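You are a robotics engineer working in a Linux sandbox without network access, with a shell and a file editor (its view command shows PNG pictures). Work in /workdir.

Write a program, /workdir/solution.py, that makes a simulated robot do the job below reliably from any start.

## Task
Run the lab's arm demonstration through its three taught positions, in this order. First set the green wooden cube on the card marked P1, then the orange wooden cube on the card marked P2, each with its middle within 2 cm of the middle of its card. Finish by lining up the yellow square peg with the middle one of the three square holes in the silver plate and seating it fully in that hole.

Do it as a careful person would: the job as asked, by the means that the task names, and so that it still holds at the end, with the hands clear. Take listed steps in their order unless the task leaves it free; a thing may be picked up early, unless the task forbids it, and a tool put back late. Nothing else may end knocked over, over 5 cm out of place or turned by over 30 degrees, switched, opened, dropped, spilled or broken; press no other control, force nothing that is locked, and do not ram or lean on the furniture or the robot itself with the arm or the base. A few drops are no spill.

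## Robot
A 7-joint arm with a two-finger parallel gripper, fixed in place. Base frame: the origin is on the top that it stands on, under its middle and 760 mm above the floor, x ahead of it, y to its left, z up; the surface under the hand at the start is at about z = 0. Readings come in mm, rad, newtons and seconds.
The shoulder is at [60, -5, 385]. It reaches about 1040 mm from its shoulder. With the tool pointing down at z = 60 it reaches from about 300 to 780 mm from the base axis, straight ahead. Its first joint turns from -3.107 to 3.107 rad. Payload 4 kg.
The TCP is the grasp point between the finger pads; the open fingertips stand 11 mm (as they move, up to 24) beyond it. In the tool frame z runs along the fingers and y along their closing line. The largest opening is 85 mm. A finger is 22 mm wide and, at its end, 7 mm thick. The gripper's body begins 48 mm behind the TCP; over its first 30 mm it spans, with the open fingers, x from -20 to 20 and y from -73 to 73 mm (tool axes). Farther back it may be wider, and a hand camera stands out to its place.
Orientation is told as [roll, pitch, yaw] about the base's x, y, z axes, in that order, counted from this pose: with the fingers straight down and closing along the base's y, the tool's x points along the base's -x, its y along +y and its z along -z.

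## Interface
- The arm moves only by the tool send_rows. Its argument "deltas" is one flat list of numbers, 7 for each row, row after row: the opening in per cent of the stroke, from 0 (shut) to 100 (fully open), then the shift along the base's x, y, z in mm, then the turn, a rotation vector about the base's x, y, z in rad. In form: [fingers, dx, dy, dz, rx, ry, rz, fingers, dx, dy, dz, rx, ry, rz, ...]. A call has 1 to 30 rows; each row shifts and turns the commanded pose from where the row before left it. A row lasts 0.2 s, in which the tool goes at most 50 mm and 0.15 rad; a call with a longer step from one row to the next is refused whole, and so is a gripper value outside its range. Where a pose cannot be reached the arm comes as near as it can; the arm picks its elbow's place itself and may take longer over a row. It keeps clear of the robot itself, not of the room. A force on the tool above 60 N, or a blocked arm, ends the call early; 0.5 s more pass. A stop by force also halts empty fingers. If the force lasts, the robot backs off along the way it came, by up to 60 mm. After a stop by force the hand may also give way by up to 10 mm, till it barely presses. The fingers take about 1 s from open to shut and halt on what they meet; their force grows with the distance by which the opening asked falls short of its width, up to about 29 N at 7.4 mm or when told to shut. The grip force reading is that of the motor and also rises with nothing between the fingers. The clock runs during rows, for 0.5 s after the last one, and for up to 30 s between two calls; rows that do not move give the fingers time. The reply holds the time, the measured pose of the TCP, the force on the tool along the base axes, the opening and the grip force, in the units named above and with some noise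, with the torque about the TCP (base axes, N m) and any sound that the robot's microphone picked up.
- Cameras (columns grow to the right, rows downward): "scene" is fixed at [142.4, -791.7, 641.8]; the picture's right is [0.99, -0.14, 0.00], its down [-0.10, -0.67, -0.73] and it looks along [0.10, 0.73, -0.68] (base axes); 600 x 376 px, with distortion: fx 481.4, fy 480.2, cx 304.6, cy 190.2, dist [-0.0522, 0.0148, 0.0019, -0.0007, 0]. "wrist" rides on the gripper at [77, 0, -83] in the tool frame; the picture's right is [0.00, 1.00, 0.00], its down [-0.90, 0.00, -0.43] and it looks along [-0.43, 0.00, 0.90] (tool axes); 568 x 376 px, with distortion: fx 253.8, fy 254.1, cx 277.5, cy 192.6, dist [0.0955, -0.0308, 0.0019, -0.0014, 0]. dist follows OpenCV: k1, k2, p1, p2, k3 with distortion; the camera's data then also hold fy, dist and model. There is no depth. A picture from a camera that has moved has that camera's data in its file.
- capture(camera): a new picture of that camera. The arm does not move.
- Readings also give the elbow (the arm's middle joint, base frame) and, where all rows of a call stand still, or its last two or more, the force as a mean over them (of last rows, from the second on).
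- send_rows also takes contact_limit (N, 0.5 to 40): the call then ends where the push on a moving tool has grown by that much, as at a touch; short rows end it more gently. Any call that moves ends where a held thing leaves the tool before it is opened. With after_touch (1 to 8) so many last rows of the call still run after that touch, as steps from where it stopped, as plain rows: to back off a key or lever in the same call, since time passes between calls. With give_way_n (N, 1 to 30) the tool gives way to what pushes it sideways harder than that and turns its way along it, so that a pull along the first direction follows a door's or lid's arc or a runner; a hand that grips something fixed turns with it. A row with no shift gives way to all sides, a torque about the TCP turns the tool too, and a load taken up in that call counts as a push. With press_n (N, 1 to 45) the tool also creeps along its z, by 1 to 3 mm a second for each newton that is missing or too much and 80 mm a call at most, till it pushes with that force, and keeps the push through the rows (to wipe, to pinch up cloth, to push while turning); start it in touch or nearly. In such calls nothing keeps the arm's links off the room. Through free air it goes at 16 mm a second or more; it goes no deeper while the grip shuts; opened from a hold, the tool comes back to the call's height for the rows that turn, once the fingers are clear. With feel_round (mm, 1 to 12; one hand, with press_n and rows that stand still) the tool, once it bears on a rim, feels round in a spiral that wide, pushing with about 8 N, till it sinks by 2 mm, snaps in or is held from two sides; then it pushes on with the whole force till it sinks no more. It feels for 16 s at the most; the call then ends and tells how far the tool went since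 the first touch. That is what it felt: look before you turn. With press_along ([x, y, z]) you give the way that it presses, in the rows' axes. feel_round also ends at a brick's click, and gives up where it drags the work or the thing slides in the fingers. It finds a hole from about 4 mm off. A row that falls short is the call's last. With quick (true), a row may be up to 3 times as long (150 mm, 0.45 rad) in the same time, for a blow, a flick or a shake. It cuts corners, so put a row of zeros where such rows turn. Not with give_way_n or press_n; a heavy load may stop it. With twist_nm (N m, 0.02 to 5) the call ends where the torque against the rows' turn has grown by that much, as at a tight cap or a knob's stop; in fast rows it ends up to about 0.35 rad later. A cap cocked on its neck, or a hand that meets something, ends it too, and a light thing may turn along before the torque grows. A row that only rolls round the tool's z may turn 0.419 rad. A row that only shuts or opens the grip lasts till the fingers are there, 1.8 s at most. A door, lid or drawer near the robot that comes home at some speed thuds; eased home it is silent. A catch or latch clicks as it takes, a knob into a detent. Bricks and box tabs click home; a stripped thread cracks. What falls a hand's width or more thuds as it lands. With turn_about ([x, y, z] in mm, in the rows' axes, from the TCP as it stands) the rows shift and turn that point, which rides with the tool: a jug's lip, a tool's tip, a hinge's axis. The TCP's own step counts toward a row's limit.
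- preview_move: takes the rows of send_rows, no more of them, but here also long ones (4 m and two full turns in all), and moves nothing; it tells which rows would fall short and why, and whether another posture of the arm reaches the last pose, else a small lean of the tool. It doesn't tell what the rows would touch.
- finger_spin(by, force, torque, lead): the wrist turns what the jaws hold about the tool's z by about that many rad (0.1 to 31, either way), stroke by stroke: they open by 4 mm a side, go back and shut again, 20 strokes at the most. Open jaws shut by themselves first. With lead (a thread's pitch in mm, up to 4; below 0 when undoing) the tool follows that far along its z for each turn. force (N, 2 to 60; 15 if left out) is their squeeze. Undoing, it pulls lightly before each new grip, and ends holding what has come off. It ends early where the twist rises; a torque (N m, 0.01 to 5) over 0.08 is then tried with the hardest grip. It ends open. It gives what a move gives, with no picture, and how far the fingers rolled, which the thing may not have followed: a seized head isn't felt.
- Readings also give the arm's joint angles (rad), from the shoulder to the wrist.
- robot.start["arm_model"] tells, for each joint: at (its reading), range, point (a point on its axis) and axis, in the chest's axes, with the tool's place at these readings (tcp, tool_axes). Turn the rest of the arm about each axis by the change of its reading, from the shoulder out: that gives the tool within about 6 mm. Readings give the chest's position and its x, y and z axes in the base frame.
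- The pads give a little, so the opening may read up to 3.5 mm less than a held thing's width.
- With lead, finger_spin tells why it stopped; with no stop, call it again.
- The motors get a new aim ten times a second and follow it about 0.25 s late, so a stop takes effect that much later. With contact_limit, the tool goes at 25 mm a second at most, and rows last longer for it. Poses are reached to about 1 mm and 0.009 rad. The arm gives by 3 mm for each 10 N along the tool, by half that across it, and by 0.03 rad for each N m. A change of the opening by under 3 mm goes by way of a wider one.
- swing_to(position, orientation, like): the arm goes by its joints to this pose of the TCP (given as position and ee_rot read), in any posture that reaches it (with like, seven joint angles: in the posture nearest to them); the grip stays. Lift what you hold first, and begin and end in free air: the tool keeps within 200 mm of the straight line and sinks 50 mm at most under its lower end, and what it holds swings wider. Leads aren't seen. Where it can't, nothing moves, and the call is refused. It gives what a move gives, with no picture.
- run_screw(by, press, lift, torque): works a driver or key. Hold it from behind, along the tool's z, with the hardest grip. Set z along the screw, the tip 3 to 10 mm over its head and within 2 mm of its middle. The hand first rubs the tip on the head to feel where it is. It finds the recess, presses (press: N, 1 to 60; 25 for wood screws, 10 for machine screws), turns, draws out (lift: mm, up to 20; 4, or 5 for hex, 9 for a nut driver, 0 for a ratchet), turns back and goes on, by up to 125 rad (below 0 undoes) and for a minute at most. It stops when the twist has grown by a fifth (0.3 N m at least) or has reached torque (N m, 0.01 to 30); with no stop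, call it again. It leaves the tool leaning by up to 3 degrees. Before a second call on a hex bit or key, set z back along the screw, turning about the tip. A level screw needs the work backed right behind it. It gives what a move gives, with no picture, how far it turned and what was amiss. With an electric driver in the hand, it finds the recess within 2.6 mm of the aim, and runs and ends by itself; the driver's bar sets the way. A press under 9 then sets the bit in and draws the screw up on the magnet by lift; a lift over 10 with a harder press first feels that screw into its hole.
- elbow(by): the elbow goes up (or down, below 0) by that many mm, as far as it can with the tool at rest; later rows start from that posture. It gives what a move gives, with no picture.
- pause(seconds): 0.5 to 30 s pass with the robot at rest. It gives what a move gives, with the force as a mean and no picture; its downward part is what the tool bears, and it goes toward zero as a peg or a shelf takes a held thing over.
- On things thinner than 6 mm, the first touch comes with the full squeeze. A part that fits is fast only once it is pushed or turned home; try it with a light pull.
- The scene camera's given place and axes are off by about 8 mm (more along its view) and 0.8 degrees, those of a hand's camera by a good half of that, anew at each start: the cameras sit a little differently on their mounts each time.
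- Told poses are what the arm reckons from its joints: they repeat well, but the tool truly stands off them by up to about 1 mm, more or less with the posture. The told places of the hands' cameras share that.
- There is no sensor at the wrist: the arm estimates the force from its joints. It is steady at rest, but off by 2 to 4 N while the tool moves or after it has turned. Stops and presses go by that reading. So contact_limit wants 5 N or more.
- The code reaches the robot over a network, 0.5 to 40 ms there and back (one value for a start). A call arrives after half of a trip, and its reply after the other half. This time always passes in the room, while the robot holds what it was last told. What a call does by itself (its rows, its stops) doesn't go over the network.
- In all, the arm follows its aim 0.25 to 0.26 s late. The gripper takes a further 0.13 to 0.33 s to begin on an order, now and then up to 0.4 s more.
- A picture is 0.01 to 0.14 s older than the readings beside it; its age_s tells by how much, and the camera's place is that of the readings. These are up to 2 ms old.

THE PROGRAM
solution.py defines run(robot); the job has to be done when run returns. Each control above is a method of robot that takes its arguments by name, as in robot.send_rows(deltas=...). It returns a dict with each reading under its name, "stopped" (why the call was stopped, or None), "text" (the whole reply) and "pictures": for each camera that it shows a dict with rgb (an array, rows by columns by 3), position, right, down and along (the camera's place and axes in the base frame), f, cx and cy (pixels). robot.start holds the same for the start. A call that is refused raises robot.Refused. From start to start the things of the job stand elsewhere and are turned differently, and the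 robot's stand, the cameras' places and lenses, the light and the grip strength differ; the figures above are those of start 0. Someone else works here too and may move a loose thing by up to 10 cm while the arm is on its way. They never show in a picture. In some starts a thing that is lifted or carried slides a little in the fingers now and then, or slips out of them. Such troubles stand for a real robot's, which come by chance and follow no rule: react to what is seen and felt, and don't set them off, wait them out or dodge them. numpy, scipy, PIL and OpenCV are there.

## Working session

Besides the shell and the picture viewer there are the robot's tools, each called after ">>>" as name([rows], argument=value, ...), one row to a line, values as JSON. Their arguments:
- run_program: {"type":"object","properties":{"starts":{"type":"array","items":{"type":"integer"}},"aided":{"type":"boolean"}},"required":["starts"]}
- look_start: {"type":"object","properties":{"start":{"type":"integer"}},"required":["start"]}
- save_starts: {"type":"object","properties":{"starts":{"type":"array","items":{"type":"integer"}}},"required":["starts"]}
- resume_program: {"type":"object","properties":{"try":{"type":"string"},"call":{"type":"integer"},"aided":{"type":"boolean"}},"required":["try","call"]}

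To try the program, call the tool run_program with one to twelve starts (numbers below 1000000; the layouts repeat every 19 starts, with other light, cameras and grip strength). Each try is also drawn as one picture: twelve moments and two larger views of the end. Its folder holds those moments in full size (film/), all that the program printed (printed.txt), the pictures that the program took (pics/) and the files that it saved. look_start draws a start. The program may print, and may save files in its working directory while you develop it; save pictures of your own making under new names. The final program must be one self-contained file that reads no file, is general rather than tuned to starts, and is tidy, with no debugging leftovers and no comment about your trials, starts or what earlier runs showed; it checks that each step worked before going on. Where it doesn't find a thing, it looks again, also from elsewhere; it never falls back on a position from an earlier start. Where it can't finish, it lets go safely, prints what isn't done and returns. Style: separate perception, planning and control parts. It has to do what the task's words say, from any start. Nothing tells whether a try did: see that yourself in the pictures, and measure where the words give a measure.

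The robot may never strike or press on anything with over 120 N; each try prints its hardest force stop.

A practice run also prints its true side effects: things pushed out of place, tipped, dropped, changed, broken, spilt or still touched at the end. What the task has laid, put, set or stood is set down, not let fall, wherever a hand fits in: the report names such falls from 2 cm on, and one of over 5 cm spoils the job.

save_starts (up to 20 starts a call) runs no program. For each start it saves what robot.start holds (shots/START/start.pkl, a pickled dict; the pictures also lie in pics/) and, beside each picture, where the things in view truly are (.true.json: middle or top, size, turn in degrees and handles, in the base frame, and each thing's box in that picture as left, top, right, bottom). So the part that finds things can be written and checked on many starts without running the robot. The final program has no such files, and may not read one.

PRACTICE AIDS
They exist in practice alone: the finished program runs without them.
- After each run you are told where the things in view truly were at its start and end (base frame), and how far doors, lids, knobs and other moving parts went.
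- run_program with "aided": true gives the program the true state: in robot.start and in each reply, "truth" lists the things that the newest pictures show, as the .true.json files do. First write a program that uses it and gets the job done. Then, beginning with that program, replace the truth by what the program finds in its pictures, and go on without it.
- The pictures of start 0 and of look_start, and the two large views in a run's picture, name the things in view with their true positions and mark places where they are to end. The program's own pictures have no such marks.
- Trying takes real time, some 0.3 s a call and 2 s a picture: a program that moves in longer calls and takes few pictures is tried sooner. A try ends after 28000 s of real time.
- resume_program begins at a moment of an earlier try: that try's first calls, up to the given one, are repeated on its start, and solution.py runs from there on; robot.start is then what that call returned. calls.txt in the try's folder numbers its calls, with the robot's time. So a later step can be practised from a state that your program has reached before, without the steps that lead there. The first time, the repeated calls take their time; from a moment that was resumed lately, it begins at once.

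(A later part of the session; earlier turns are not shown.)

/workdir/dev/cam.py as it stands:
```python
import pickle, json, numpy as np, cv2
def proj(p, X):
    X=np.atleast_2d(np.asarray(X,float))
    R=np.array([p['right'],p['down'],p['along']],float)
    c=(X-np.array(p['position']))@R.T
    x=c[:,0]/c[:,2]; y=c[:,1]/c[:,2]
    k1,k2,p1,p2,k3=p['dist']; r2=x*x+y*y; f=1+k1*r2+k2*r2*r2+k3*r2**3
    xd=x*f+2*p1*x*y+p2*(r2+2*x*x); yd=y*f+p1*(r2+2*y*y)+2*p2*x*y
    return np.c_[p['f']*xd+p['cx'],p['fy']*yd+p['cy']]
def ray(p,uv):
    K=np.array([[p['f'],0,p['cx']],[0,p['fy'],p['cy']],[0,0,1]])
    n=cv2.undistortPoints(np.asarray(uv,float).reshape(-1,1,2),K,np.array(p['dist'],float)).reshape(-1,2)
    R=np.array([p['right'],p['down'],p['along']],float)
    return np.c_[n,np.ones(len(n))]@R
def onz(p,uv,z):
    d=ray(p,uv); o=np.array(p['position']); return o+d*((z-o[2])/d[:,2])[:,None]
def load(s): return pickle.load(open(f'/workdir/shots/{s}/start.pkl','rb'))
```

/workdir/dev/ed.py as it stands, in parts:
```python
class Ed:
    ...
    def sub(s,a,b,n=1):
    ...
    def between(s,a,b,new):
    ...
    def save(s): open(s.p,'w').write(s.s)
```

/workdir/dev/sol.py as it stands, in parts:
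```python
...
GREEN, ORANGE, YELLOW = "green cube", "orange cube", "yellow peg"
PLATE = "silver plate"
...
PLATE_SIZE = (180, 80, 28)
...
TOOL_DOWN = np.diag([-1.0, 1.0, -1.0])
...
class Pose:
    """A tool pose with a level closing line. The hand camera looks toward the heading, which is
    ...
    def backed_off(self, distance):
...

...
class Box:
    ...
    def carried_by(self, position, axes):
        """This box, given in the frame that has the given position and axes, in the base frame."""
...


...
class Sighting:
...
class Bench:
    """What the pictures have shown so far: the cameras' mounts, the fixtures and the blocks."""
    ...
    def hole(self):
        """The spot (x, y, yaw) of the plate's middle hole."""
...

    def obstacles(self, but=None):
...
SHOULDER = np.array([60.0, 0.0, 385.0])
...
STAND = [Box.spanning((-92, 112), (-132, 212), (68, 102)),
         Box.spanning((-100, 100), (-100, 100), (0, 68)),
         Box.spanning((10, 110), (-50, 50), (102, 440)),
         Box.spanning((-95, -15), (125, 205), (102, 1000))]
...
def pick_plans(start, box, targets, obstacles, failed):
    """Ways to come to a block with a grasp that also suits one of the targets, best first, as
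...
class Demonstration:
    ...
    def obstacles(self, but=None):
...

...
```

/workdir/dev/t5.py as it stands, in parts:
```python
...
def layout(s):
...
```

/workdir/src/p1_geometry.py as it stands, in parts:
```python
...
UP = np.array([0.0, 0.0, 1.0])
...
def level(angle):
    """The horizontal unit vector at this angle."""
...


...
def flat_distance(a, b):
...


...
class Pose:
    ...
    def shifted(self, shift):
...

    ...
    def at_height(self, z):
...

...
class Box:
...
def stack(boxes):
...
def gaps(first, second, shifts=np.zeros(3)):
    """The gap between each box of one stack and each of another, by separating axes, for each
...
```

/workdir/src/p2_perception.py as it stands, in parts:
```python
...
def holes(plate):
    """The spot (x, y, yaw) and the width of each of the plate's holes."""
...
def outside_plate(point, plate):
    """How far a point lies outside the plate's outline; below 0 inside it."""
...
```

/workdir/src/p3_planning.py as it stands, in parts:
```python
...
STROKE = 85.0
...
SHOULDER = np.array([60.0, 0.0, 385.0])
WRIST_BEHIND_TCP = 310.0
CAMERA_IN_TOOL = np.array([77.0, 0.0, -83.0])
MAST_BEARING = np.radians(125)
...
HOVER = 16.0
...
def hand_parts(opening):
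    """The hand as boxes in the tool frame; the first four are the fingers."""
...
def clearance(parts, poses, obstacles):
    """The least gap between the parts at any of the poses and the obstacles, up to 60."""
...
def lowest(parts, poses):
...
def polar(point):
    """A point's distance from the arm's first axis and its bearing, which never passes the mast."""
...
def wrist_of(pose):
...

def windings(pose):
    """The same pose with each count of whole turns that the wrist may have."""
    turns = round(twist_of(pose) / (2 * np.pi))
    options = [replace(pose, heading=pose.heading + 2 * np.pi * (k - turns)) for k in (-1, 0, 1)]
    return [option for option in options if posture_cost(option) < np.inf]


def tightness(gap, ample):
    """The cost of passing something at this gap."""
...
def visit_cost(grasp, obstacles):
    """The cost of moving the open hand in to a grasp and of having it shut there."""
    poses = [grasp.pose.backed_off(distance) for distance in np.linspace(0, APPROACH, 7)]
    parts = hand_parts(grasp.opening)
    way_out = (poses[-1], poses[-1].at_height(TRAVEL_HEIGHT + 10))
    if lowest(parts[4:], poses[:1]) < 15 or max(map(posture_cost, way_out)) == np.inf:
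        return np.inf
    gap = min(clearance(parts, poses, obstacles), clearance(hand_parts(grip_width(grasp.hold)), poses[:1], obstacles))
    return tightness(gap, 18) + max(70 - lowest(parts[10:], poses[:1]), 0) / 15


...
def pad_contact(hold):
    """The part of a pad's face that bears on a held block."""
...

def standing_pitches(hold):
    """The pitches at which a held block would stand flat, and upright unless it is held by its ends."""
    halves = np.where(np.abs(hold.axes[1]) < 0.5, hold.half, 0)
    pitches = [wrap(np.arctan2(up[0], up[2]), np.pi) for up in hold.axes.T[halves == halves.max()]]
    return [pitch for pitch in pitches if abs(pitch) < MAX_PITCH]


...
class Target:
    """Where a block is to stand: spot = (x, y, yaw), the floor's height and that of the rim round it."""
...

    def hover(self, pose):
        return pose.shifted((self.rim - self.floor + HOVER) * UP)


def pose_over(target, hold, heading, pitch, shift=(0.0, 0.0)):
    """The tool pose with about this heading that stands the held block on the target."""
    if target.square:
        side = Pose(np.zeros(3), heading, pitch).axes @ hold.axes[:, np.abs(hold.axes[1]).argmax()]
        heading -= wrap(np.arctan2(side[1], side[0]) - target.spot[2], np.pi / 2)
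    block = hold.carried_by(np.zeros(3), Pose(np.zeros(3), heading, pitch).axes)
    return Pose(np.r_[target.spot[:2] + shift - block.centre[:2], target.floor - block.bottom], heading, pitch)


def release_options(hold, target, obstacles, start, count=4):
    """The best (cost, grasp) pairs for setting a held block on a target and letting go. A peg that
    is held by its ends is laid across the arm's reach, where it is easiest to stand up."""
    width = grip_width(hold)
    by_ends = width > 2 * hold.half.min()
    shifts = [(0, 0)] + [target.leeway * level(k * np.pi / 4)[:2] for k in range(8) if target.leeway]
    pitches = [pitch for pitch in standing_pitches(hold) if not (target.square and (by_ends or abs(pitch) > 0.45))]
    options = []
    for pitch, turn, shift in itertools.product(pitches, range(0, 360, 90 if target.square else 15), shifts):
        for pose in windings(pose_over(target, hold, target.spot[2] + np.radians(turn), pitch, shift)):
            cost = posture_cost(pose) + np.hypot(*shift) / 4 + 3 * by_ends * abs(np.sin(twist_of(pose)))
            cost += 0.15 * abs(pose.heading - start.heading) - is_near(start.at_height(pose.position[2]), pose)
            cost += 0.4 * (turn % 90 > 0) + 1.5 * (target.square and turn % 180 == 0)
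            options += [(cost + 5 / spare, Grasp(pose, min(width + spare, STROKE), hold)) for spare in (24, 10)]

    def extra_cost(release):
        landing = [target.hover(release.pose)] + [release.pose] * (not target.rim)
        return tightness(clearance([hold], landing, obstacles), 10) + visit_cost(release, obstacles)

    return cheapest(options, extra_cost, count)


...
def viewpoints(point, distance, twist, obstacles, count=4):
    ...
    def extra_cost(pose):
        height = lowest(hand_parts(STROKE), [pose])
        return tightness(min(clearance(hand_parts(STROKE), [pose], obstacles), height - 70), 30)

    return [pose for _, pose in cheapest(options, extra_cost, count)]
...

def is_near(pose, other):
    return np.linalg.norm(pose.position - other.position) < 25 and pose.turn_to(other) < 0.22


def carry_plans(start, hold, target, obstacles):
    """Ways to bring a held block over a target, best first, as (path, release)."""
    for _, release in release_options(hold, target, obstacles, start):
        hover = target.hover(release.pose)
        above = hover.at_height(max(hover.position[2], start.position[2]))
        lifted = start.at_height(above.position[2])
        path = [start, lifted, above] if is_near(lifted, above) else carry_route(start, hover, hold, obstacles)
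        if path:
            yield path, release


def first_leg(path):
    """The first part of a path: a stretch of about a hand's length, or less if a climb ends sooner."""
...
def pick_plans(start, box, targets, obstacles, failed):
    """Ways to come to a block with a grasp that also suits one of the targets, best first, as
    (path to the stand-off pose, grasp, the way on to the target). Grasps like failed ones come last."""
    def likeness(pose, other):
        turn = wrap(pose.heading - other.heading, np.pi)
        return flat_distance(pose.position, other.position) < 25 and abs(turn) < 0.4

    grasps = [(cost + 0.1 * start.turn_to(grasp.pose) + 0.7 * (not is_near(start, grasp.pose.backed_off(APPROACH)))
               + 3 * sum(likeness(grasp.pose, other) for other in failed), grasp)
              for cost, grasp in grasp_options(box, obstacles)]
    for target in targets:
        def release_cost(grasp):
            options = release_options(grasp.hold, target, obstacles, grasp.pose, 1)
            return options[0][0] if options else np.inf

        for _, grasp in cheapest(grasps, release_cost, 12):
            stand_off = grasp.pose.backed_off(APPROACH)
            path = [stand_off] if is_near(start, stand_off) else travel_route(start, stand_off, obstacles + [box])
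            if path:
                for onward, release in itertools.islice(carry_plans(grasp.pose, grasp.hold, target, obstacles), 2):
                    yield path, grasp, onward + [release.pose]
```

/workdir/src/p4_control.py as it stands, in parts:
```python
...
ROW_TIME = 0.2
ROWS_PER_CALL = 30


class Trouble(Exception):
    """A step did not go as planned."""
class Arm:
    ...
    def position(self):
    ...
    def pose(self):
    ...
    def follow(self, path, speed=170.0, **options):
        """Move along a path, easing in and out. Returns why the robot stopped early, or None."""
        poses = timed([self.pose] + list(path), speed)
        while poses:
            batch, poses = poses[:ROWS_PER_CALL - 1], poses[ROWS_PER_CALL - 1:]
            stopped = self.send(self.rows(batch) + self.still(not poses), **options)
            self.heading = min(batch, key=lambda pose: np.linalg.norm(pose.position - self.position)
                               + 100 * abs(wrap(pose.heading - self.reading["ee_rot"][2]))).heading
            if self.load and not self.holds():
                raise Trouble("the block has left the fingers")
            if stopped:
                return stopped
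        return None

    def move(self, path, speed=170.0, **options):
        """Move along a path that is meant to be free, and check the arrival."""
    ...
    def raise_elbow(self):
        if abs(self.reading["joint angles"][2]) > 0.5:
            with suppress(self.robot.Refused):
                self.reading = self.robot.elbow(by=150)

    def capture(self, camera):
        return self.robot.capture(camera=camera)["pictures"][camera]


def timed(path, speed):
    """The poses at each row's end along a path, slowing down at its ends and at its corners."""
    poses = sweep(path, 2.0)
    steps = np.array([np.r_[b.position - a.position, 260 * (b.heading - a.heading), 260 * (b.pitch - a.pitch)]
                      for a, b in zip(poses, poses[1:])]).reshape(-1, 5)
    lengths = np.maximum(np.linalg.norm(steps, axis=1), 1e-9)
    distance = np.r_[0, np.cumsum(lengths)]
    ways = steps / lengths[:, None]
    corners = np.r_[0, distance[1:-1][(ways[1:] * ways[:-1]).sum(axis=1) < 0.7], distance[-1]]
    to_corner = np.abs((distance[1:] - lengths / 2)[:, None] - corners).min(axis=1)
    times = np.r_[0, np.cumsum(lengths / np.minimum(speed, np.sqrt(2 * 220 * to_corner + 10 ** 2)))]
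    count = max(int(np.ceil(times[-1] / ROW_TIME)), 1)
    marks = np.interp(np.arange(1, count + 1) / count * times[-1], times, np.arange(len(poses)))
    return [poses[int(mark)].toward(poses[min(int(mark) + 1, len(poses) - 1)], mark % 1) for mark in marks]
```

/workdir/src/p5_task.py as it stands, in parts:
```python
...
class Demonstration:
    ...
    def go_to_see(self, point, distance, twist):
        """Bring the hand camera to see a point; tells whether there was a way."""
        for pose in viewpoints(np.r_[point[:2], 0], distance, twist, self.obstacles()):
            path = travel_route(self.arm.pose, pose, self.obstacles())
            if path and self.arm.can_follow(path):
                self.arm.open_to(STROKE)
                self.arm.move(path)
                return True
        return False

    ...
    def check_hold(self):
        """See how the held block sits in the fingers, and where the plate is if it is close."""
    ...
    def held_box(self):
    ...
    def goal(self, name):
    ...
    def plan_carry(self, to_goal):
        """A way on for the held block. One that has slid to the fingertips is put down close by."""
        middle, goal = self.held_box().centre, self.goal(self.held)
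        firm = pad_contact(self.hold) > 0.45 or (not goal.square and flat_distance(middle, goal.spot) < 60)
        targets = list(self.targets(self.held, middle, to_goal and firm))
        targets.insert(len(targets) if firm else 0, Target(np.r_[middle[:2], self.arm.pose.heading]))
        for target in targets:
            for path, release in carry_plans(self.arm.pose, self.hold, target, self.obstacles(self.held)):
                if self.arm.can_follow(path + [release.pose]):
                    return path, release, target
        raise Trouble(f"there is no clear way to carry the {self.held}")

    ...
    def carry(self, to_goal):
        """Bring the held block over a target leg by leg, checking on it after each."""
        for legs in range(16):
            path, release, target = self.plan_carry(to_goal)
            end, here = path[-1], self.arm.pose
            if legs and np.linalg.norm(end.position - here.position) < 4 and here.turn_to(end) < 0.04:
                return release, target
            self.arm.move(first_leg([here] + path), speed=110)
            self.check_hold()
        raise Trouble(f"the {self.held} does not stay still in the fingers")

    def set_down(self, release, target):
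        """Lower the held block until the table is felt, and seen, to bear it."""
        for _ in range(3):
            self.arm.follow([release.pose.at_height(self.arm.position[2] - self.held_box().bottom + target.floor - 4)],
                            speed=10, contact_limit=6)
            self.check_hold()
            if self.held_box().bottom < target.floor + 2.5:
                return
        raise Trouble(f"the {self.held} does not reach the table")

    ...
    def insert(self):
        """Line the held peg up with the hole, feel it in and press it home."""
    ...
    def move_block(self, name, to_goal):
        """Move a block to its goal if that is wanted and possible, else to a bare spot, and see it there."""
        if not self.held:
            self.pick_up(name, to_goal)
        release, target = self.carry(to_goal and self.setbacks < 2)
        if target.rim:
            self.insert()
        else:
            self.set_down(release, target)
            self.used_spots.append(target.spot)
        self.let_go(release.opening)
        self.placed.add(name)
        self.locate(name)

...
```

View /workdir/runs/017_start101/film.png

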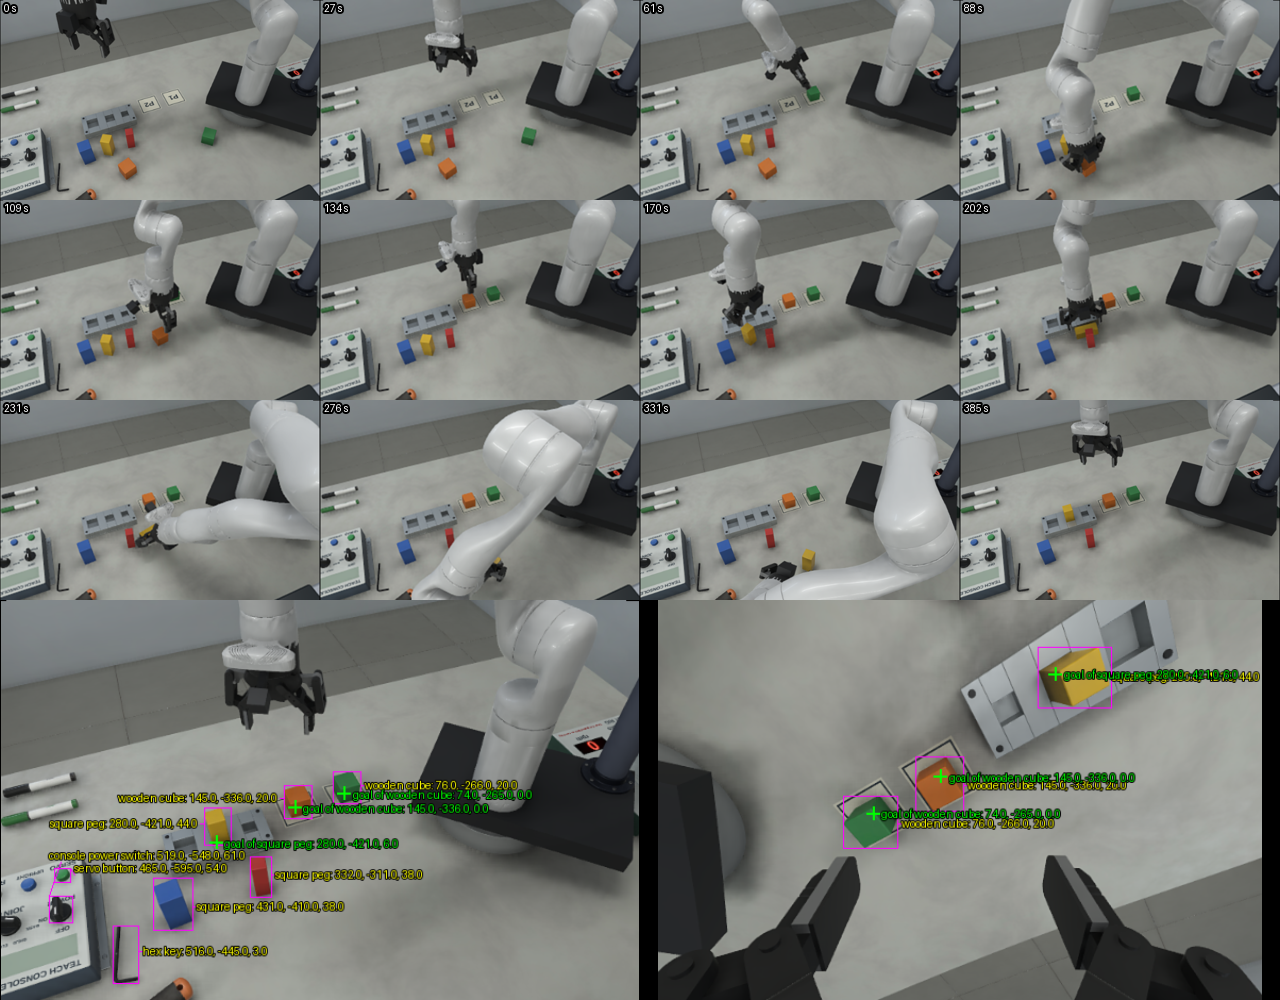

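```bash
cd /workdir; grep -c "leant" runs/*/log.txt | grep -v ":0"; python - <<'E'
import pickle,glob,numpy as np
np.set_printoptions(suppress=True,precision=2,linewidth=200)
start,rec=pickle.load(open('runs/017_start101/rec.pkl','rb'))
for i,(n,kw,r) in enumerate(rec):
    if n in('send_rows','elbow') and (i+1 in (104,139,149,170,183,186,189,192,195,198,242,246,250,252,254,257,260,266) or i>268 and i%3==0): print(i+1,np.round(r['position']),np.round(r['ee_rot'],2),'elb',np.round(r['elbow']),np.array(r['joint angles']),'leant' in r['text'])
print([l for l in rec[249][2]['text'].split('\n') if 'leant' in l])
for d in sorted(glob.glob('runs/01[3-7]_start*')):
    start,rec=pickle.load(open(d+'/rec.pkl','rb'))
    R=[r for n,kw,r in rec if n=='send_rows']
    print(d[5:],int(min(r['elbow'][2] for r in R)),round(max(abs(r['joint angles'][2]) for r in R),2),end=' | ')
print(); print(start['arm_model'])
E
```

```text
runs/017_start101/log.txt:4
104 [ 385. -363.  142.] [-0.   -0.    1.87] elb [ 182. -277.  677.] [-1.14  0.81 -0.47  1.69  0.49  0.76 -0.84] False
139 [ 330. -388.  112.] [-0.    0.26  2.23] elb [ 165. -262.  697.] [-1.17  0.74 -0.27  2.03  0.89  0.2  -0.79] False
149 [ 300. -347.  103.] [0.   0.   0.72] elb [ 193. -254.  693.] [-1.07  0.75 -0.15  1.94  0.24  0.46 -1.68] False
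170 [ 303. -214.   88.] [0.   0.7  1.07] elb [403.  89. 612.] [ 0.27  0.99  0.54  2.21  0.59  0.35 -2.55] False
183 [ 314. -219.   44.] [0.   0.12 1.69] elb [405. -51. 620.] [-0.13  0.97  0.71  2.33  1.36 -0.48 -2.24] False
186 [ 352. -168.   41.] [0.01 0.5  0.55] elb [407. -53. 617.] [-0.14  0.99  0.12  1.91  0.39  0.66 -2.73] False
189 [ 352. -172.   42.] [-0.   -0.35  1.95] elb [ 197. -354.  567.] [-1.18  1.13 -0.76  1.9   0.77  0.77 -1.22] False
192 [ 355. -170.   43.] [0.   0.35 0.63] elb [385. -76. 642.] [-0.21  0.91  0.09  2.03  0.46  0.46 -2.67] False
195 [ 359. -172.   37.] [ 0.    0.73 -0.  ] elb [441. -83. 542.] [-0.2   1.18  0.23  1.49  0.03  1.17 -2.8 ] False
198 [ 360. -172.   37.] [-0.    0.83 -0.01] elb [453. -79. 514.] [-0.18  1.25  0.24  1.38  0.03  1.31 -2.81] False
242 [ 422. -172.   84.] [0.   0.82 0.  ] elb [454. -66. 517.] [-0.15  1.25  0.29  1.15 -0.01  1.55 -2.77] False
246 [ 352. -106.   94.] [-0.    0.7   1.57] elb [325. 240. 607.] [ 0.75  1.    0.61  2.33  0.79  0.21 -2.7 ] False
250 [ 354. -136.   56.] [-0.    0.69  1.57] elb [354. 258. 540.] [ 0.74  1.18  0.72  2.33  0.8  -0.01 -2.7 ] True
252 [ 351. -162.   28.] [0.   0.7  1.58] elb [375. 261. 484.] [ 0.71  1.32  0.76  2.31  0.73 -0.14 -2.64] True
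254 [ 352. -162.   28.] [0.   0.7  1.58] elb [374. 262. 484.] [ 0.71  1.32  0.76  2.31  0.73 -0.12 -2.64] True
257 [ 359. -168.   71.] [-0.   -0.14  2.41] elb [428.  35. 587.] [ 0.12  1.06  1.    2.1   1.97 -0.94 -2.22] True
260 [ 370. -167.   65.] [-0.01 -0.86 -3.14] elb [473.  56. 442.] [ 0.15  1.42  0.93  1.35  2.62 -1.54 -2.33] False
266 [ 436. -168.  103.] [-0.   -0.87  3.14] elb [476.  32. 441.] [ 0.1   1.42  0.96  1.06  2.63 -1.78 -2.41] False
271 [ 436. -168.  103.] [-0.   -0.87  3.14] elb [476.  32. 441.] [ 0.1   1.43  0.96  1.06  2.63 -1.78 -2.41] False
280 [ 360. -167.   58.] [ 0.   -0.    3.13] elb [392. -18. 643.] [-0.04  0.9   0.67  2.23  1.8  -0.52 -1.36] False
283 [ 360. -167.   73.] [-0.   -0.    3.13] elb [383. -10. 654.] [-0.01  0.87  0.71  2.23  1.89 -0.55 -1.43] False
286 [ 360. -167.   89.] [-0.   -0.    3.13] elb [374.  -1. 666.] [ 0.02  0.83  0.75  2.23  1.97 -0.58 -1.5 ] False
289 [ 379. -276.   88.] [ 0.   -0.   -2.83] elb [384. -77. 642.] [-0.21  0.9   0.76  1.97  2.15 -0.7  -1.22] False
292 [ 351. -375.  104.] [ 0.    0.   -2.57] elb [ 362. -153.  635.] [-0.45  0.93  0.75  1.78  2.28 -0.81 -0.93] False
295 [ 332. -390.  118.] [ 0.   0.  -2.5] elb [ 348. -163.  645.] [-0.5   0.9   0.76  1.77  2.32 -0.82 -0.84] False
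298 [ 281. -421.  117.] [ 0.   -0.   -2.35] elb [ 316. -202.  650.] [-0.65  0.88  0.7   1.77  2.37 -0.79 -0.61] False
301 [ 281. -420.  107.] [ 0.   -0.   -2.35] elb [ 319. -206.  645.] [-0.65  0.9   0.69  1.77  2.35 -0.77 -0.6 ] False
304 [ 281. -420.   83.] [ 0.    0.   -2.35] elb [ 321. -220.  631.] [-0.68  0.94  0.65  1.78  2.3  -0.73 -0.56] False
307 [ 282. -420.   83.] [ 0.01 -0.02 -2.35] elb [ 325. -215.  632.] [-0.66  0.93  0.66  1.8   2.3  -0.7  -0.56] False
['the forearm leant on something, up to 19 N']
013_start10 604 0.86 | 013_start11 585 1.02 | 013_start12 596 0.92 | 013_start14 612 0.7 | 013_start15 631 0.96 | 013_start16 582 0.96 | 013_start17 592 0.98 | 013_start18 602 0.93 | 013_start28 559 1.17 | 014_start40 618 1.01 | 014_start43 440 0.93 | 014_start48 459 1.08 | 014_start49 577 0.94 | 014_start50 568 1.02 | 014_start53 518 0.97 | 015_start59 587 1.02 | 015_start62 582 1.03 | 015_start67 644 0.87 | 015_start68 579 0.93 | 015_start69 375 1.15 | 015_start70 647 0.94 | 015_start73 293 1.52 | 016_start39 575 0.95 | 016_start42 619 0.92 | 016_start45 615 0.85 | 016_start46 587 0.97 | 016_start47 564 1.11 | 016_start55 584 1.03 | 016_start64 590 1.04 | 016_start65 587 0.74 | 017_start100 640 0.95 | 017_start101 427 1.07 | 017_start102 586 1.08 | 017_start103 589 0.97 | 017_start104 565 1.1 | 017_start105 641 0.94 | 017_start106 578 1.03 | 017_start107 587 0.98 | 017_start108 505 0.99 | 017_start109 581 1.09 | 017_start110 631 0.92 | 017_start111 580 0.92 | 
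{'at': [-0.99327, 0.53756, 0.05253, 1.60064, -0.03176, 1.00391, -2.08514], 'range': [[-3.05433, 3.05433], [-2.19911, 2.19911], [-3.05433, 3.05433], [0.03491, 2.53073], [-3.05433, 3.05433], [-2.04204, 2.04204], [-3.05433, 3.05433]], 'point': [[60.0, 0.0, -128.3], [55.5, -2.9, 0.0], [109.0, -96.7, 180.7], [173.3, -183.7, 361.3], [265.4, -333.5, 249.2], [309.6, -411.2, 192.4], [309.8, -411.1, 24.9]], 'axis': [[0.0, 0.0, 1.0], [0.8379, 0.5459, 0.0], [-0.2795, 0.429, -0.8589], [0.8613, 0.5074, -0.0268], [-0.4158, 0.7342, 0.5368], [0.8701, 0.4929, -0.0001], [-0.0001, 0.0004, 1.0]], 'slides': [False, False, False, False, False, False, False], 'tcp': [309.8, -411.2, -117.1], 'tool_axes': [[-1.0, -0.001, -0.0001], [-0.001, 1.0, -0.0004], [0.0001, -0.0004, -1.0]]}
```

```bash
cd /workdir/dev; cat > t20.py <<'E'
import pickle,glob,sys,numpy as np
from sol import *
np.set_printoptions(suppress=True,precision=0,linewidth=200)
def dist(p,b):
    l=(p-b.centre)@b.axes; return np.linalg.norm(np.maximum(np.abs(l)-b.half,0),axis=-1)
rows=[]
for d in sorted(sum([glob.glob(f'../runs/{p}_start*') for p in sys.argv[1:]],[])):
    try: start,rec=pickle.load(open(d+'/rec.pkl','rb')); mounts,spots=pickle.load(open(d+'/bench.pkl','rb'))
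    except Exception: continue
    B=Bench(); B.spots=spots; board=B.obstacles()[1]
    best=(1e9,)
    for i,(n,kw,r) in enumerate(rec):
        if n!='send_rows': continue
        axes=Rotation.from_euler('xyz',r['ee_rot']).as_matrix()@TOOL_DOWN
        w=np.array(r['position'])-310*axes[:,2]; e=np.array(r['elbow'])
        s=np.linspace(0,1,9)[:,None]
        g=dist(np.r_[w+s*(e-w),SHOULDER+s*(e-SHOULDER),w+s*200*axes[:,2]],board).min()
        if g<best[0]: best=(g,i+1,np.array(r['position']),round(r['ee_rot'][1],2),e,round(r['joint angles'][2],2),int(np.linalg.norm(e-w)),int(np.linalg.norm(e-SHOULDER)))
    rows.append((best[0],d[8:],best[1:]))
for r in sorted(rows,key=lambda r:r[0])[:14]: print(int(r[0]),r[1],*r[2])
E
python t20.py '01[0-7]'
```

```text
10 017_start101 252 [ 351. -162.   28.] 0.7 [375. 261. 484.] 0.76 313 421
88 017_start111 33 [166.  33.  28.] 0.55 [378. 186. 588.] 0.19 313 420
152 012_start1 22 [167. -69.  28.] 0.57 [433.  33. 578.] 0.33 314 421
163 016_start39 24 [165. -70.  28.] 0.56 [432.  16. 581.] 0.29 313 420
195 016_start45 23 [175.  80.  34.] -0.42 [348. 200. 617.] -0.12 313 420
199 013_start16 40 [221. -17. 106.] -0.42 [ 351. -115.  666.] -0.65 314 420
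200 012_start7 27 [176.  78.  34.] -0.42 [395. 138. 598.] -0.39 313 420
201 016_start64 47 [175.  81.  35.] -0.42 [404. 126. 593.] -0.45 314 421
203 017_start102 21 [176.  79.  34.] -0.42 [411. 115. 587.] -0.5 314 421
204 014_start53 44 [ 264. -443.   99.] 0.7 [437. -63. 562.] 0.88 314 421
251 012_start6 15 [251. -84. 106.] -0.42 [ 293. -210.  665.] -0.63 314 420
253 017_start104 51 [ 405. -334.   26.] -0.0 [ 422. -117.  565.] 0.77 314 420
254 016_start47 51 [ 404. -334.   26.] -0.0 [ 422. -118.  564.] 0.77 314 420
256 013_start28 51 [ 404. -336.   26.] -0.0 [ 420. -121.  565.] 0.76 313 420
```

```bash
cd /workdir/dev; python - <<'E'
from ed import Ed
(Ed('p3_planning.py')
 .sub('WRIST_BEHIND_TCP = 310.0\n','UPPER_ARM, FOREARM, WRIST_BEHIND_TCP = 420.0, 313.0, 310.0\n')
 .sub('''def windings(pose):''','''def forearm_gap(elbow, wrist, obstacles):
    """The gap between the forearm and the obstacles."""
    links = [Box(elbow + part * (wrist - elbow), np.eye(3), np.full(3, 50.0)) for part in (0, 0.35, 0.7)]
    return float(gaps(stack(links), stack(obstacles)).min())


def elbow_cost(pose, obstacles):
    """The cost of what the forearm may come close to at a pose, for the arm picks its elbow's place itself."""
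    wrist = wrist_of(pose)
    span = np.linalg.norm(wrist - SHOULDER)
    ahead, aside = (wrist - SHOULDER) / span, level(polar(wrist)[1] + np.pi / 2)
    raised = np.arccos(np.clip((UPPER_ARM ** 2 + span ** 2 - FOREARM ** 2) / (2 * UPPER_ARM * span), -1, 1))
    upright = SHOULDER + UPPER_ARM * (np.cos(raised) * ahead + np.sin(raised) * np.cross(ahead, aside))
    elbows = SHOULDER + Rotation.from_rotvec(np.outer((0, -0.8, 0.8), ahead)).apply(upright - SHOULDER)
    room = np.array([forearm_gap(elbow, wrist, obstacles) for elbow in elbows])
    return np.maximum(50 - room, 0).sum() / 20 if room[0] > 0 else np.inf


def windings(pose):''')
 .sub('''    return tightness(gap, 18) + max(70 - lowest(parts[10:], poses[:1]), 0) / 15
''','''    body_cost = max(70 - lowest(parts[10:], poses[:1]), 0) / 15
    return tightness(gap, 18) + body_cost + elbow_cost(grasp.pose, obstacles)
''')
 .sub('''def standing_pitches(hold):''','''def is_firm(hold):
    return pad_contact(hold) > 0.45


def standing_pitches(hold):''')
 .sub('''    def hover(self, pose):
        return pose.shifted((self.rim - self.floor + HOVER) * UP)
''','''    def hover(self, pose, height=HOVER):
        return pose.shifted((self.rim - self.floor + height) * UP)
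''')
 .sub('''    by_ends = width > 2 * hold.half.min()
''','''    by_ends = width > 2 * hold.half.min()
    turn_cost = 0.15 if is_firm(hold) else 8.0
''')
 .sub('cost += 0.15 * abs(pose.heading - start.heading) - is_near','cost += turn_cost * abs(pose.heading - start.heading) - is_near')
 .sub('''        hover = target.hover(release.pose)
        above = hover.at_height(max(hover.position[2], start.position[2]))
''','''        hover, least = target.hover(release.pose), target.hover(release.pose, HOVER if is_firm(hold) else 2.0)
        above = hover.at_height(max(least.position[2], start.position[2]))
''')
 .sub('''        return tightness(min(clearance(hand_parts(STROKE), [pose], obstacles), height - 70), 30)
''','''        gap = min(clearance(hand_parts(STROKE), [pose], obstacles), height - 70)
        return tightness(gap, 30) + elbow_cost(pose, obstacles)
''')
 .sub('''def is_near(pose, other):''','''def spot_below(point, heading, plate):
    """The target right below a point: on the plate where that would bear a block, else on the table."""
    borne = outside_plate(point, plate) < -6 and flat_distance(point, holes(plate)[2][0]) > 20
    floor = PLATE_SIZE[2] if borne else 0.0
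    return Target(np.r_[point[:2], heading], floor, floor, leeway=0.0 if borne else 10.0)


def is_near(pose, other):''')
 .save())
(Ed('p4_control.py')
 .sub('ROWS_PER_CALL = 30\n','ROWS_PER_CALL = 30\nLOADED_SINK_SPEED = 30.0  # slow, for the fingers would come down on a load that has slipped out\n')
 .sub('poses = timed([self.pose] + list(path), speed)','poses = timed([self.pose] + list(path), speed, LOADED_SINK_SPEED if self.load else speed)')
 .sub('def timed(path, speed):','def timed(path, speed, sink_speed):')
 .sub('''    times = np.r_[0, np.cumsum(lengths / np.minimum(speed, np.sqrt(2 * 220 * to_corner + 10 ** 2)))]
''','''    speeds = np.minimum(speed, np.sqrt(2 * 220 * to_corner + 10 ** 2))
    times = np.r_[0, np.cumsum(np.maximum(lengths / speeds, -steps[:, 2] / sink_speed))]
''')
 .sub('''        if abs(self.reading["joint angles"][2]) > 0.5:
            with suppress(self.robot.Refused):
                self.reading = self.robot.elbow(by=150)
''','''        with suppress(self.robot.Refused):
            self.reading = self.robot.elbow(by=150)
''')
 .sub('''    def capture(self, camera):''','''    def keep_elbow_clear(self, obstacles):
        if forearm_gap(np.array(self.reading["elbow"], float), wrist_of(self.pose), obstacles) < 100:
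            self.raise_elbow()

    def capture(self, camera):''')
 .save())
(Ed('p5_task.py')
 .between('''        firm = pad_contact(self.hold)''','''        for target in targets:''','''        firm = is_firm(self.hold) or (to_goal and flat_distance(middle, goal.spot) < (10 if goal.square else 60))
        targets = list(self.targets(self.held, middle, to_goal and firm))
        targets.insert(len(targets) if firm else 0, spot_below(middle, self.arm.pose.heading, self.bench.spots[PLATE]))
''')
 .sub('''                self.arm.move(path)
            elif twists:''','''                self.arm.move(path)
                self.arm.keep_elbow_clear(self.bench.obstacles())
            elif twists:''')
 .sub('''            self.arm.move(first_leg([here] + path), speed=110)
''','''            self.arm.move(first_leg([here] + path), speed=110)
            self.arm.keep_elbow_clear(self.bench.obstacles())
''')
 .between('''            self.arm.follow([release.pose.at_height(''','''        raise Trouble(f"the {self.held} does not reach''','''            way_down = self.held_box().bottom - target.floor + 4
            felt = self.arm.follow([release.pose.at_height(self.arm.position[2] - way_down)], speed=10, contact_limit=6)
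            self.check_hold()
            if self.held_box().bottom < target.floor + (6.0 if felt else 2.5):
                return
''')
 .sub('''        if target.rim:
            self.insert()''','''        if target.square:
            self.insert()''')
 .save())
E
sh build.sh dev; awk 'length>120{print FILENAME": "FNR": "length}' ../src/*.py; cat t15.py; cat t18.py | head -30
```

```text
from t5 import *
import sys,pickle
mode,seed,count=sys.argv[1],int(sys.argv[2]),int(sys.argv[3])
rng=np.random.default_rng(seed); bad=0
for n in range(count):
    s=int(rng.integers(19)); B=layout(s); name=[GREEN,ORANGE,YELLOW][rng.integers(3)] if mode=='move' else YELLOW
    goals={GREEN:Target(B.spots['P1'],leeway=6),ORANGE:Target(B.spots['P2'],leeway=6),YELLOW:Target(B.hole(),6,28,True)}
    for o in goals:
        if o==name: break
        B.blocks[o]=Sighting(Box.resting(goals[o].spot,(40,40,40)),0,1,1)
    old=B.blocks[name].box; size=BLOCKS[name][1]
    while True:
        if mode=='move': spot=np.r_[old.centre[:2]+rng.uniform(30,100)*level(rng.uniform(0,7))[:2],old.yaw+rng.uniform(-.5,.5)]; box=Box.resting(spot,size)
        else:
            u=rng.uniform(); spot=np.r_[old.centre[:2]*u+B.hole()[:2]*(1-u)+rng.uniform(20,110)*level(rng.uniform(0,7))[:2],rng.uniform(0,7)]; box=Box.resting(spot,size[::-1])
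        obs=STAND+B.obstacles(name); gap=gaps(stack([box]),stack([Box.spanning((-92,112),(-132,212),(0,102))]+obs)).min()
        if gap>(8 if mode=='move' else 1): break
    start=Pose(np.array([200,-350,200.]),3.4); out=[]; t0=time.time(); first=box
    for k in range(4):
        targets=[goals[name]]+[Target(p) for p in free_spots(box.centre,obs+B.cards())[:3]]
        plan=next(pick_plans(start,box,targets,obs,[]),None)
        if not plan: out.append('NONE'); break
        path,g,on=plan; box=g.hold.carried_by(on[-1].position,on[-1].axes); start=on[-1].backed_off(85)
        out.append('p%d w%d h%d'%(np.degrees(g.pose.pitch),grip_width(g.hold),max(p.position[2] for p in on)-g.pose.position[2]))
        if goals[name].is_met(box): break
        ax=np.round(box.axes,6); sz=size if box.top>70 or name!=YELLOW else size[::-1]
        v=ax[:,box.half.argmax()] if sz!=size else ax[:,np.abs(ax[2]).argmin()]; box=Box.resting((*box.centre[:2],np.arctan2(v[1],v[0])),sz)
    ok=goals[name].is_met(box); bad+=not ok
    if not ok or len(out)>(1 if mode=='move' else 2) or time.time()-t0>15: print(s,name,first.centre[:2].round(),round(np.degrees(first.yaw)),'gap',round(gap),out,'ok' if ok else 'BAD',round(time.time()-t0),flush=True)
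print(mode,'bad',bad,'of',count)
from t5 import *
import sys
def draw(img,box,col):
    c=box.corners; h=cv2.convexHull(np.c_[(c[:,0]+100)*0.45,(-c[:,1]+100)*0.45].astype(np.float32)); cv2.polylines(img,[h.astype(np.int32)],True,col,1)
tiles=[]
for s in map(int,sys.argv[1:]):
    B=layout(s); start=Pose(np.array([200,-350,200.]),3.4); out=[]; img=np.full((280,300,3),255,np.uint8)
    for b in STAND[:2]+B.obstacles(): draw(img,b,(0,0,0))
    cv2.putText(img,str(s),(5,270),0,0.6,(0,0,0))
    for name,target,col in ((GREEN,Target(B.spots['P1'],leeway=6),(0,160,0)),(ORANGE,Target(B.spots['P2'],leeway=6),(0,120,255)),(YELLOW,Target(B.hole(),6,28,True),(200,0,200))):
        obs=STAND+B.obstacles(name)
        path,g,on=next(pick_plans(start,B.blocks[name].box,[target],obs,[]))
        here=g.pose; trail=[here]
        for legs in range(16):
            path,rel=next(carry_plans(here,g.hold,target,obs))
            if legs and np.linalg.norm(path[-1].position-here.position)<4 and here.turn_to(path[-1])<0.04: break
            leg=first_leg([here]+path); trail+=leg; here=leg[-1]
        for p in sweep(trail):
            b=g.hold.carried_by(p.position,p.axes); cv2.circle(img,(int((b.centre[0]+100)*.45),int((100-b.centre[1])*.45)),1+int((b.bottom-4)/14),col,1)
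        gap=clearance(hand_parts(grip_width(g.hold))+(g.hold,),sweep(trail[3:]),obs)
        out.append('legs%d gap%2.0f h%3.0f'%(legs,gap,max(p.position[2] for p in trail)-g.pose.position[2]))
        B.blocks[name]=Sighting(g.hold.carried_by(rel.pose.position,rel.pose.axes),0,1,1); start=rel.pose.backed_off(85)
    print(s,' | '.join(out)); tiles.append(img)
while len(tiles)%5: tiles.append(tiles[-1]*0)
cv2.imwrite(f'o{sys.argv[1]}.png',np.vstack([np.hstack(tiles[i:i+5]) for i in range(0,len(tiles),5)]))
```

```bash
cd /workdir/dev; cat > t21.py <<'E'
from t5 import *
import sol,sys
for s in map(int,sys.argv[1:]):
    B=layout(s); start=Pose(np.array([200,-350,200.]),3.4); out=[]
    for name,target in ((GREEN,Target(B.spots['P1'],leeway=6)),(ORANGE,Target(B.spots['P2'],leeway=6)),(YELLOW,Target(B.hole(),6,28,True))):
        obs=STAND+B.obstacles(name); t0=time.time()
        path,g,on=next(pick_plans(start,B.blocks[name].box,[target],obs,[]))
        out.append('p%3d e%.1f/%.1f %.1fs'%(np.degrees(g.pose.pitch),elbow_cost(g.pose,obs),elbow_cost(on[-1],obs),time.time()-t0))
        B.blocks[name]=Sighting(g.hold.carried_by(on[-1].position,on[-1].axes),0,1,1); start=on[-1].backed_off(85)
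    print(s,' | '.join(out),flush=True)
B=layout(6); print('leaning pose cost',elbow_cost(Pose(np.array([351,-162,28.]),1.576,-0.7),STAND+B.obstacles()),elbow_cost(Pose(np.array([351,-182,28.]),1.576,0.7),STAND+B.obstacles()))
E
(python t21.py 0 1 2 3 4 5 6 7 8 9 > a.txt 2>&1 &) ; python t21.py 10 11 12 13 14 15 16 17 18 > b.txt 2>&1; sleep 8; cat a.txt b.txt
```

```text
0 p 24 e0.0/0.0 2.5s | p  0 e0.0/0.0 2.7s | p  0 e0.0/0.0 0.8s
1 p-32 e4.1/0.0 2.7s | p  0 e0.0/0.0 2.0s | p  0 e0.0/0.0 1.3s
2 p  8 e0.0/0.0 1.2s | p  0 e0.0/0.0 2.2s | p  0 e0.0/0.0 0.8s
3 p 24 e0.0/0.0 3.4s | p  0 e0.0/0.0 1.5s | p  0 e0.0/0.0 1.0s
4 p 24 e0.0/0.0 3.0s | p  0 e0.0/0.0 2.5s | p  0 e0.0/0.0 1.0s
5 p  8 e0.0/0.0 1.0s | p  0 e0.0/0.0 1.7s | p  0 e0.0/0.0 0.6s
6 p 24 e0.0/0.0 2.7s | p  0 e0.0/0.0 2.1s | p  0 e0.0/0.0 1.9s
7 p 24 e0.0/0.0 4.1s | p  0 e0.0/0.0 2.3s | p  0 e0.0/0.0 1.4s
8 p 16 e0.2/0.0 2.3s | p 16 e0.0/0.0 2.1s | p 16 e0.0/0.0 0.9s
9 p -8 e0.0/0.0 2.8s | p  0 e0.0/0.0 2.8s | p  0 e0.0/0.0 0.7s
leaning pose cost 5.709776656239566 0.0
10 p  8 e0.0/0.0 1.3s | p  0 e0.0/0.0 2.5s | p  0 e0.0/0.0 1.0s
11 p  8 e0.0/0.0 0.9s | p  0 e0.0/0.0 2.6s | p  0 e0.0/0.0 1.4s
12 p 24 e0.0/0.0 3.1s | p  8 e0.0/0.0 4.1s | p  0 e0.0/0.0 1.5s
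13 p-32 e0.0/0.0 3.2s | p  0 e0.0/0.0 1.4s | p  0 e0.0/0.0 2.6s
14 p  8 e0.0/0.0 1.5s | p  0 e0.0/0.0 1.5s | p  0 e0.0/0.0 1.8s
15 p  8 e0.0/0.0 1.4s | p  8 e0.0/0.0 1.8s | p  0 e0.0/0.0 0.8s
16 p-32 e0.0/0.0 3.4s | p  0 e0.0/0.0 1.3s | p  0 e0.0/0.0 0.8s
17 p 24 e0.0/0.0 2.8s | p  0 e0.0/0.0 2.9s | p  0 e0.0/0.0 1.8s
18 p 24 e0.0/0.0 1.9s | p  0 e0.0/0.0 2.1s | p  0 e0.0/0.0 2.0s
leaning pose cost 5.709776656239566 0.0
```

```bash
cd /workdir/dev; (timeout 560 python t15.py move 11 90 > a.txt 2>&1 &) ; timeout 560 python t15.py lie 12 45 > b.txt 2>&1; sleep 10; cat a.txt b.txt
```

```text
4 yellow peg [ 262. -489.] -48 gap 4 ['p0 w75 h16', 'p40 w30 h43', 'p0 w30 h44'] ok 2
17 yellow peg [ 361. -207.] -2 gap 6 ['p8 w75 h16', 'p40 w30 h71', 'p0 w30 h44'] ok 3
18 yellow peg [ 345. -346.] 58 gap 13 ['p0 w75 h16', 'p-40 w30 h43', 'p0 w30 h44'] ok 2
7 yellow peg [ 420. -319.] 140 gap 13 ['p-8 w75 h44', 'p40 w30 h43', 'p0 w30 h44'] ok 3
17 yellow peg [ 410. -406.] 115 gap 28 ['p0 w75 h44', 'p-48 w30 h46', 'p0 w30 h44'] ok 4
7 yellow peg [ 267. -279.] 51 gap 6 ['p0 w75 h44', 'p40 w30 h43', 'p0 w30 h44'] ok 2
8 yellow peg [ 176. -236.] -10 gap 11 ['p8 w75 h16', 'p-40 w30 h57', 'p0 w30 h44'] ok 3
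5 yellow peg [ 383. -421.] 142 gap 13 ['p0 w75 h16', 'p-48 w30 h46', 'p0 w30 h44'] ok 2
1 yellow peg [ 298. -338.] 138 gap 7 ['p-8 w75 h44', 'p-40 w30 h43', 'p0 w30 h44'] ok 3
14 yellow peg [ 331. -288.] 148 gap 7 ['NONE'] BAD 1
7 yellow peg [ 331. -228.] 130 gap 14 ['p-8 w75 h58', 'p-40 w30 h43', 'p0 w30 h44'] ok 3
lie bad 1 of 45
```

```bash
cd /workdir/dev; sleep 100; cat a.txt; cat > t22.py <<'E'
from t5 import *
for s in (1,16,8):
    B=layout(s); start=Pose(np.array([200,-350,200.]),3.4); obs=STAND+B.obstacles(GREEN)
    path,g,on=next(pick_plans(start,B.blocks[GREEN].box,[Target(B.spots['P1'],leeway=6)],obs,[]))
    print(s,B.spots[PLATE].round(2),g.pose.position.round(),round(g.pose.heading,2),wrist_of(g.pose).round(),[round(float(elbow_cost(g.pose,[o])),1) for o in obs])
E
python t22.py
```

```text
move bad 0 of 90
1 [ 282.83 -423.83   -0.79] [166. -69.  28.] 0.16 [328. -43. 291.] [0.0, 0.0, 0.0, 0.0, 0.0, 0.0, 0.0, 0.0, 0.0, 4.1, 0.0, 0.0]
16 [ 282.83 -423.83   -0.79] [188. -38.  28.] 5.11 [ 252. -189.  291.] [0.0, 0.0, 0.0, 0.0, 0.0, 0.0, 0.0, 0.0, 0.0, 0.0, 0.0, 0.0]
8 [ 211.83 -353.83   -0.79] [-152.   86.   28.] -0.19 [-236.  103.  326.] [0.0, 0.0, 0.0, 0.2, 0.0, 0.0, 0.0, 0.0, 0.0, 0.0, 0.0]
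```

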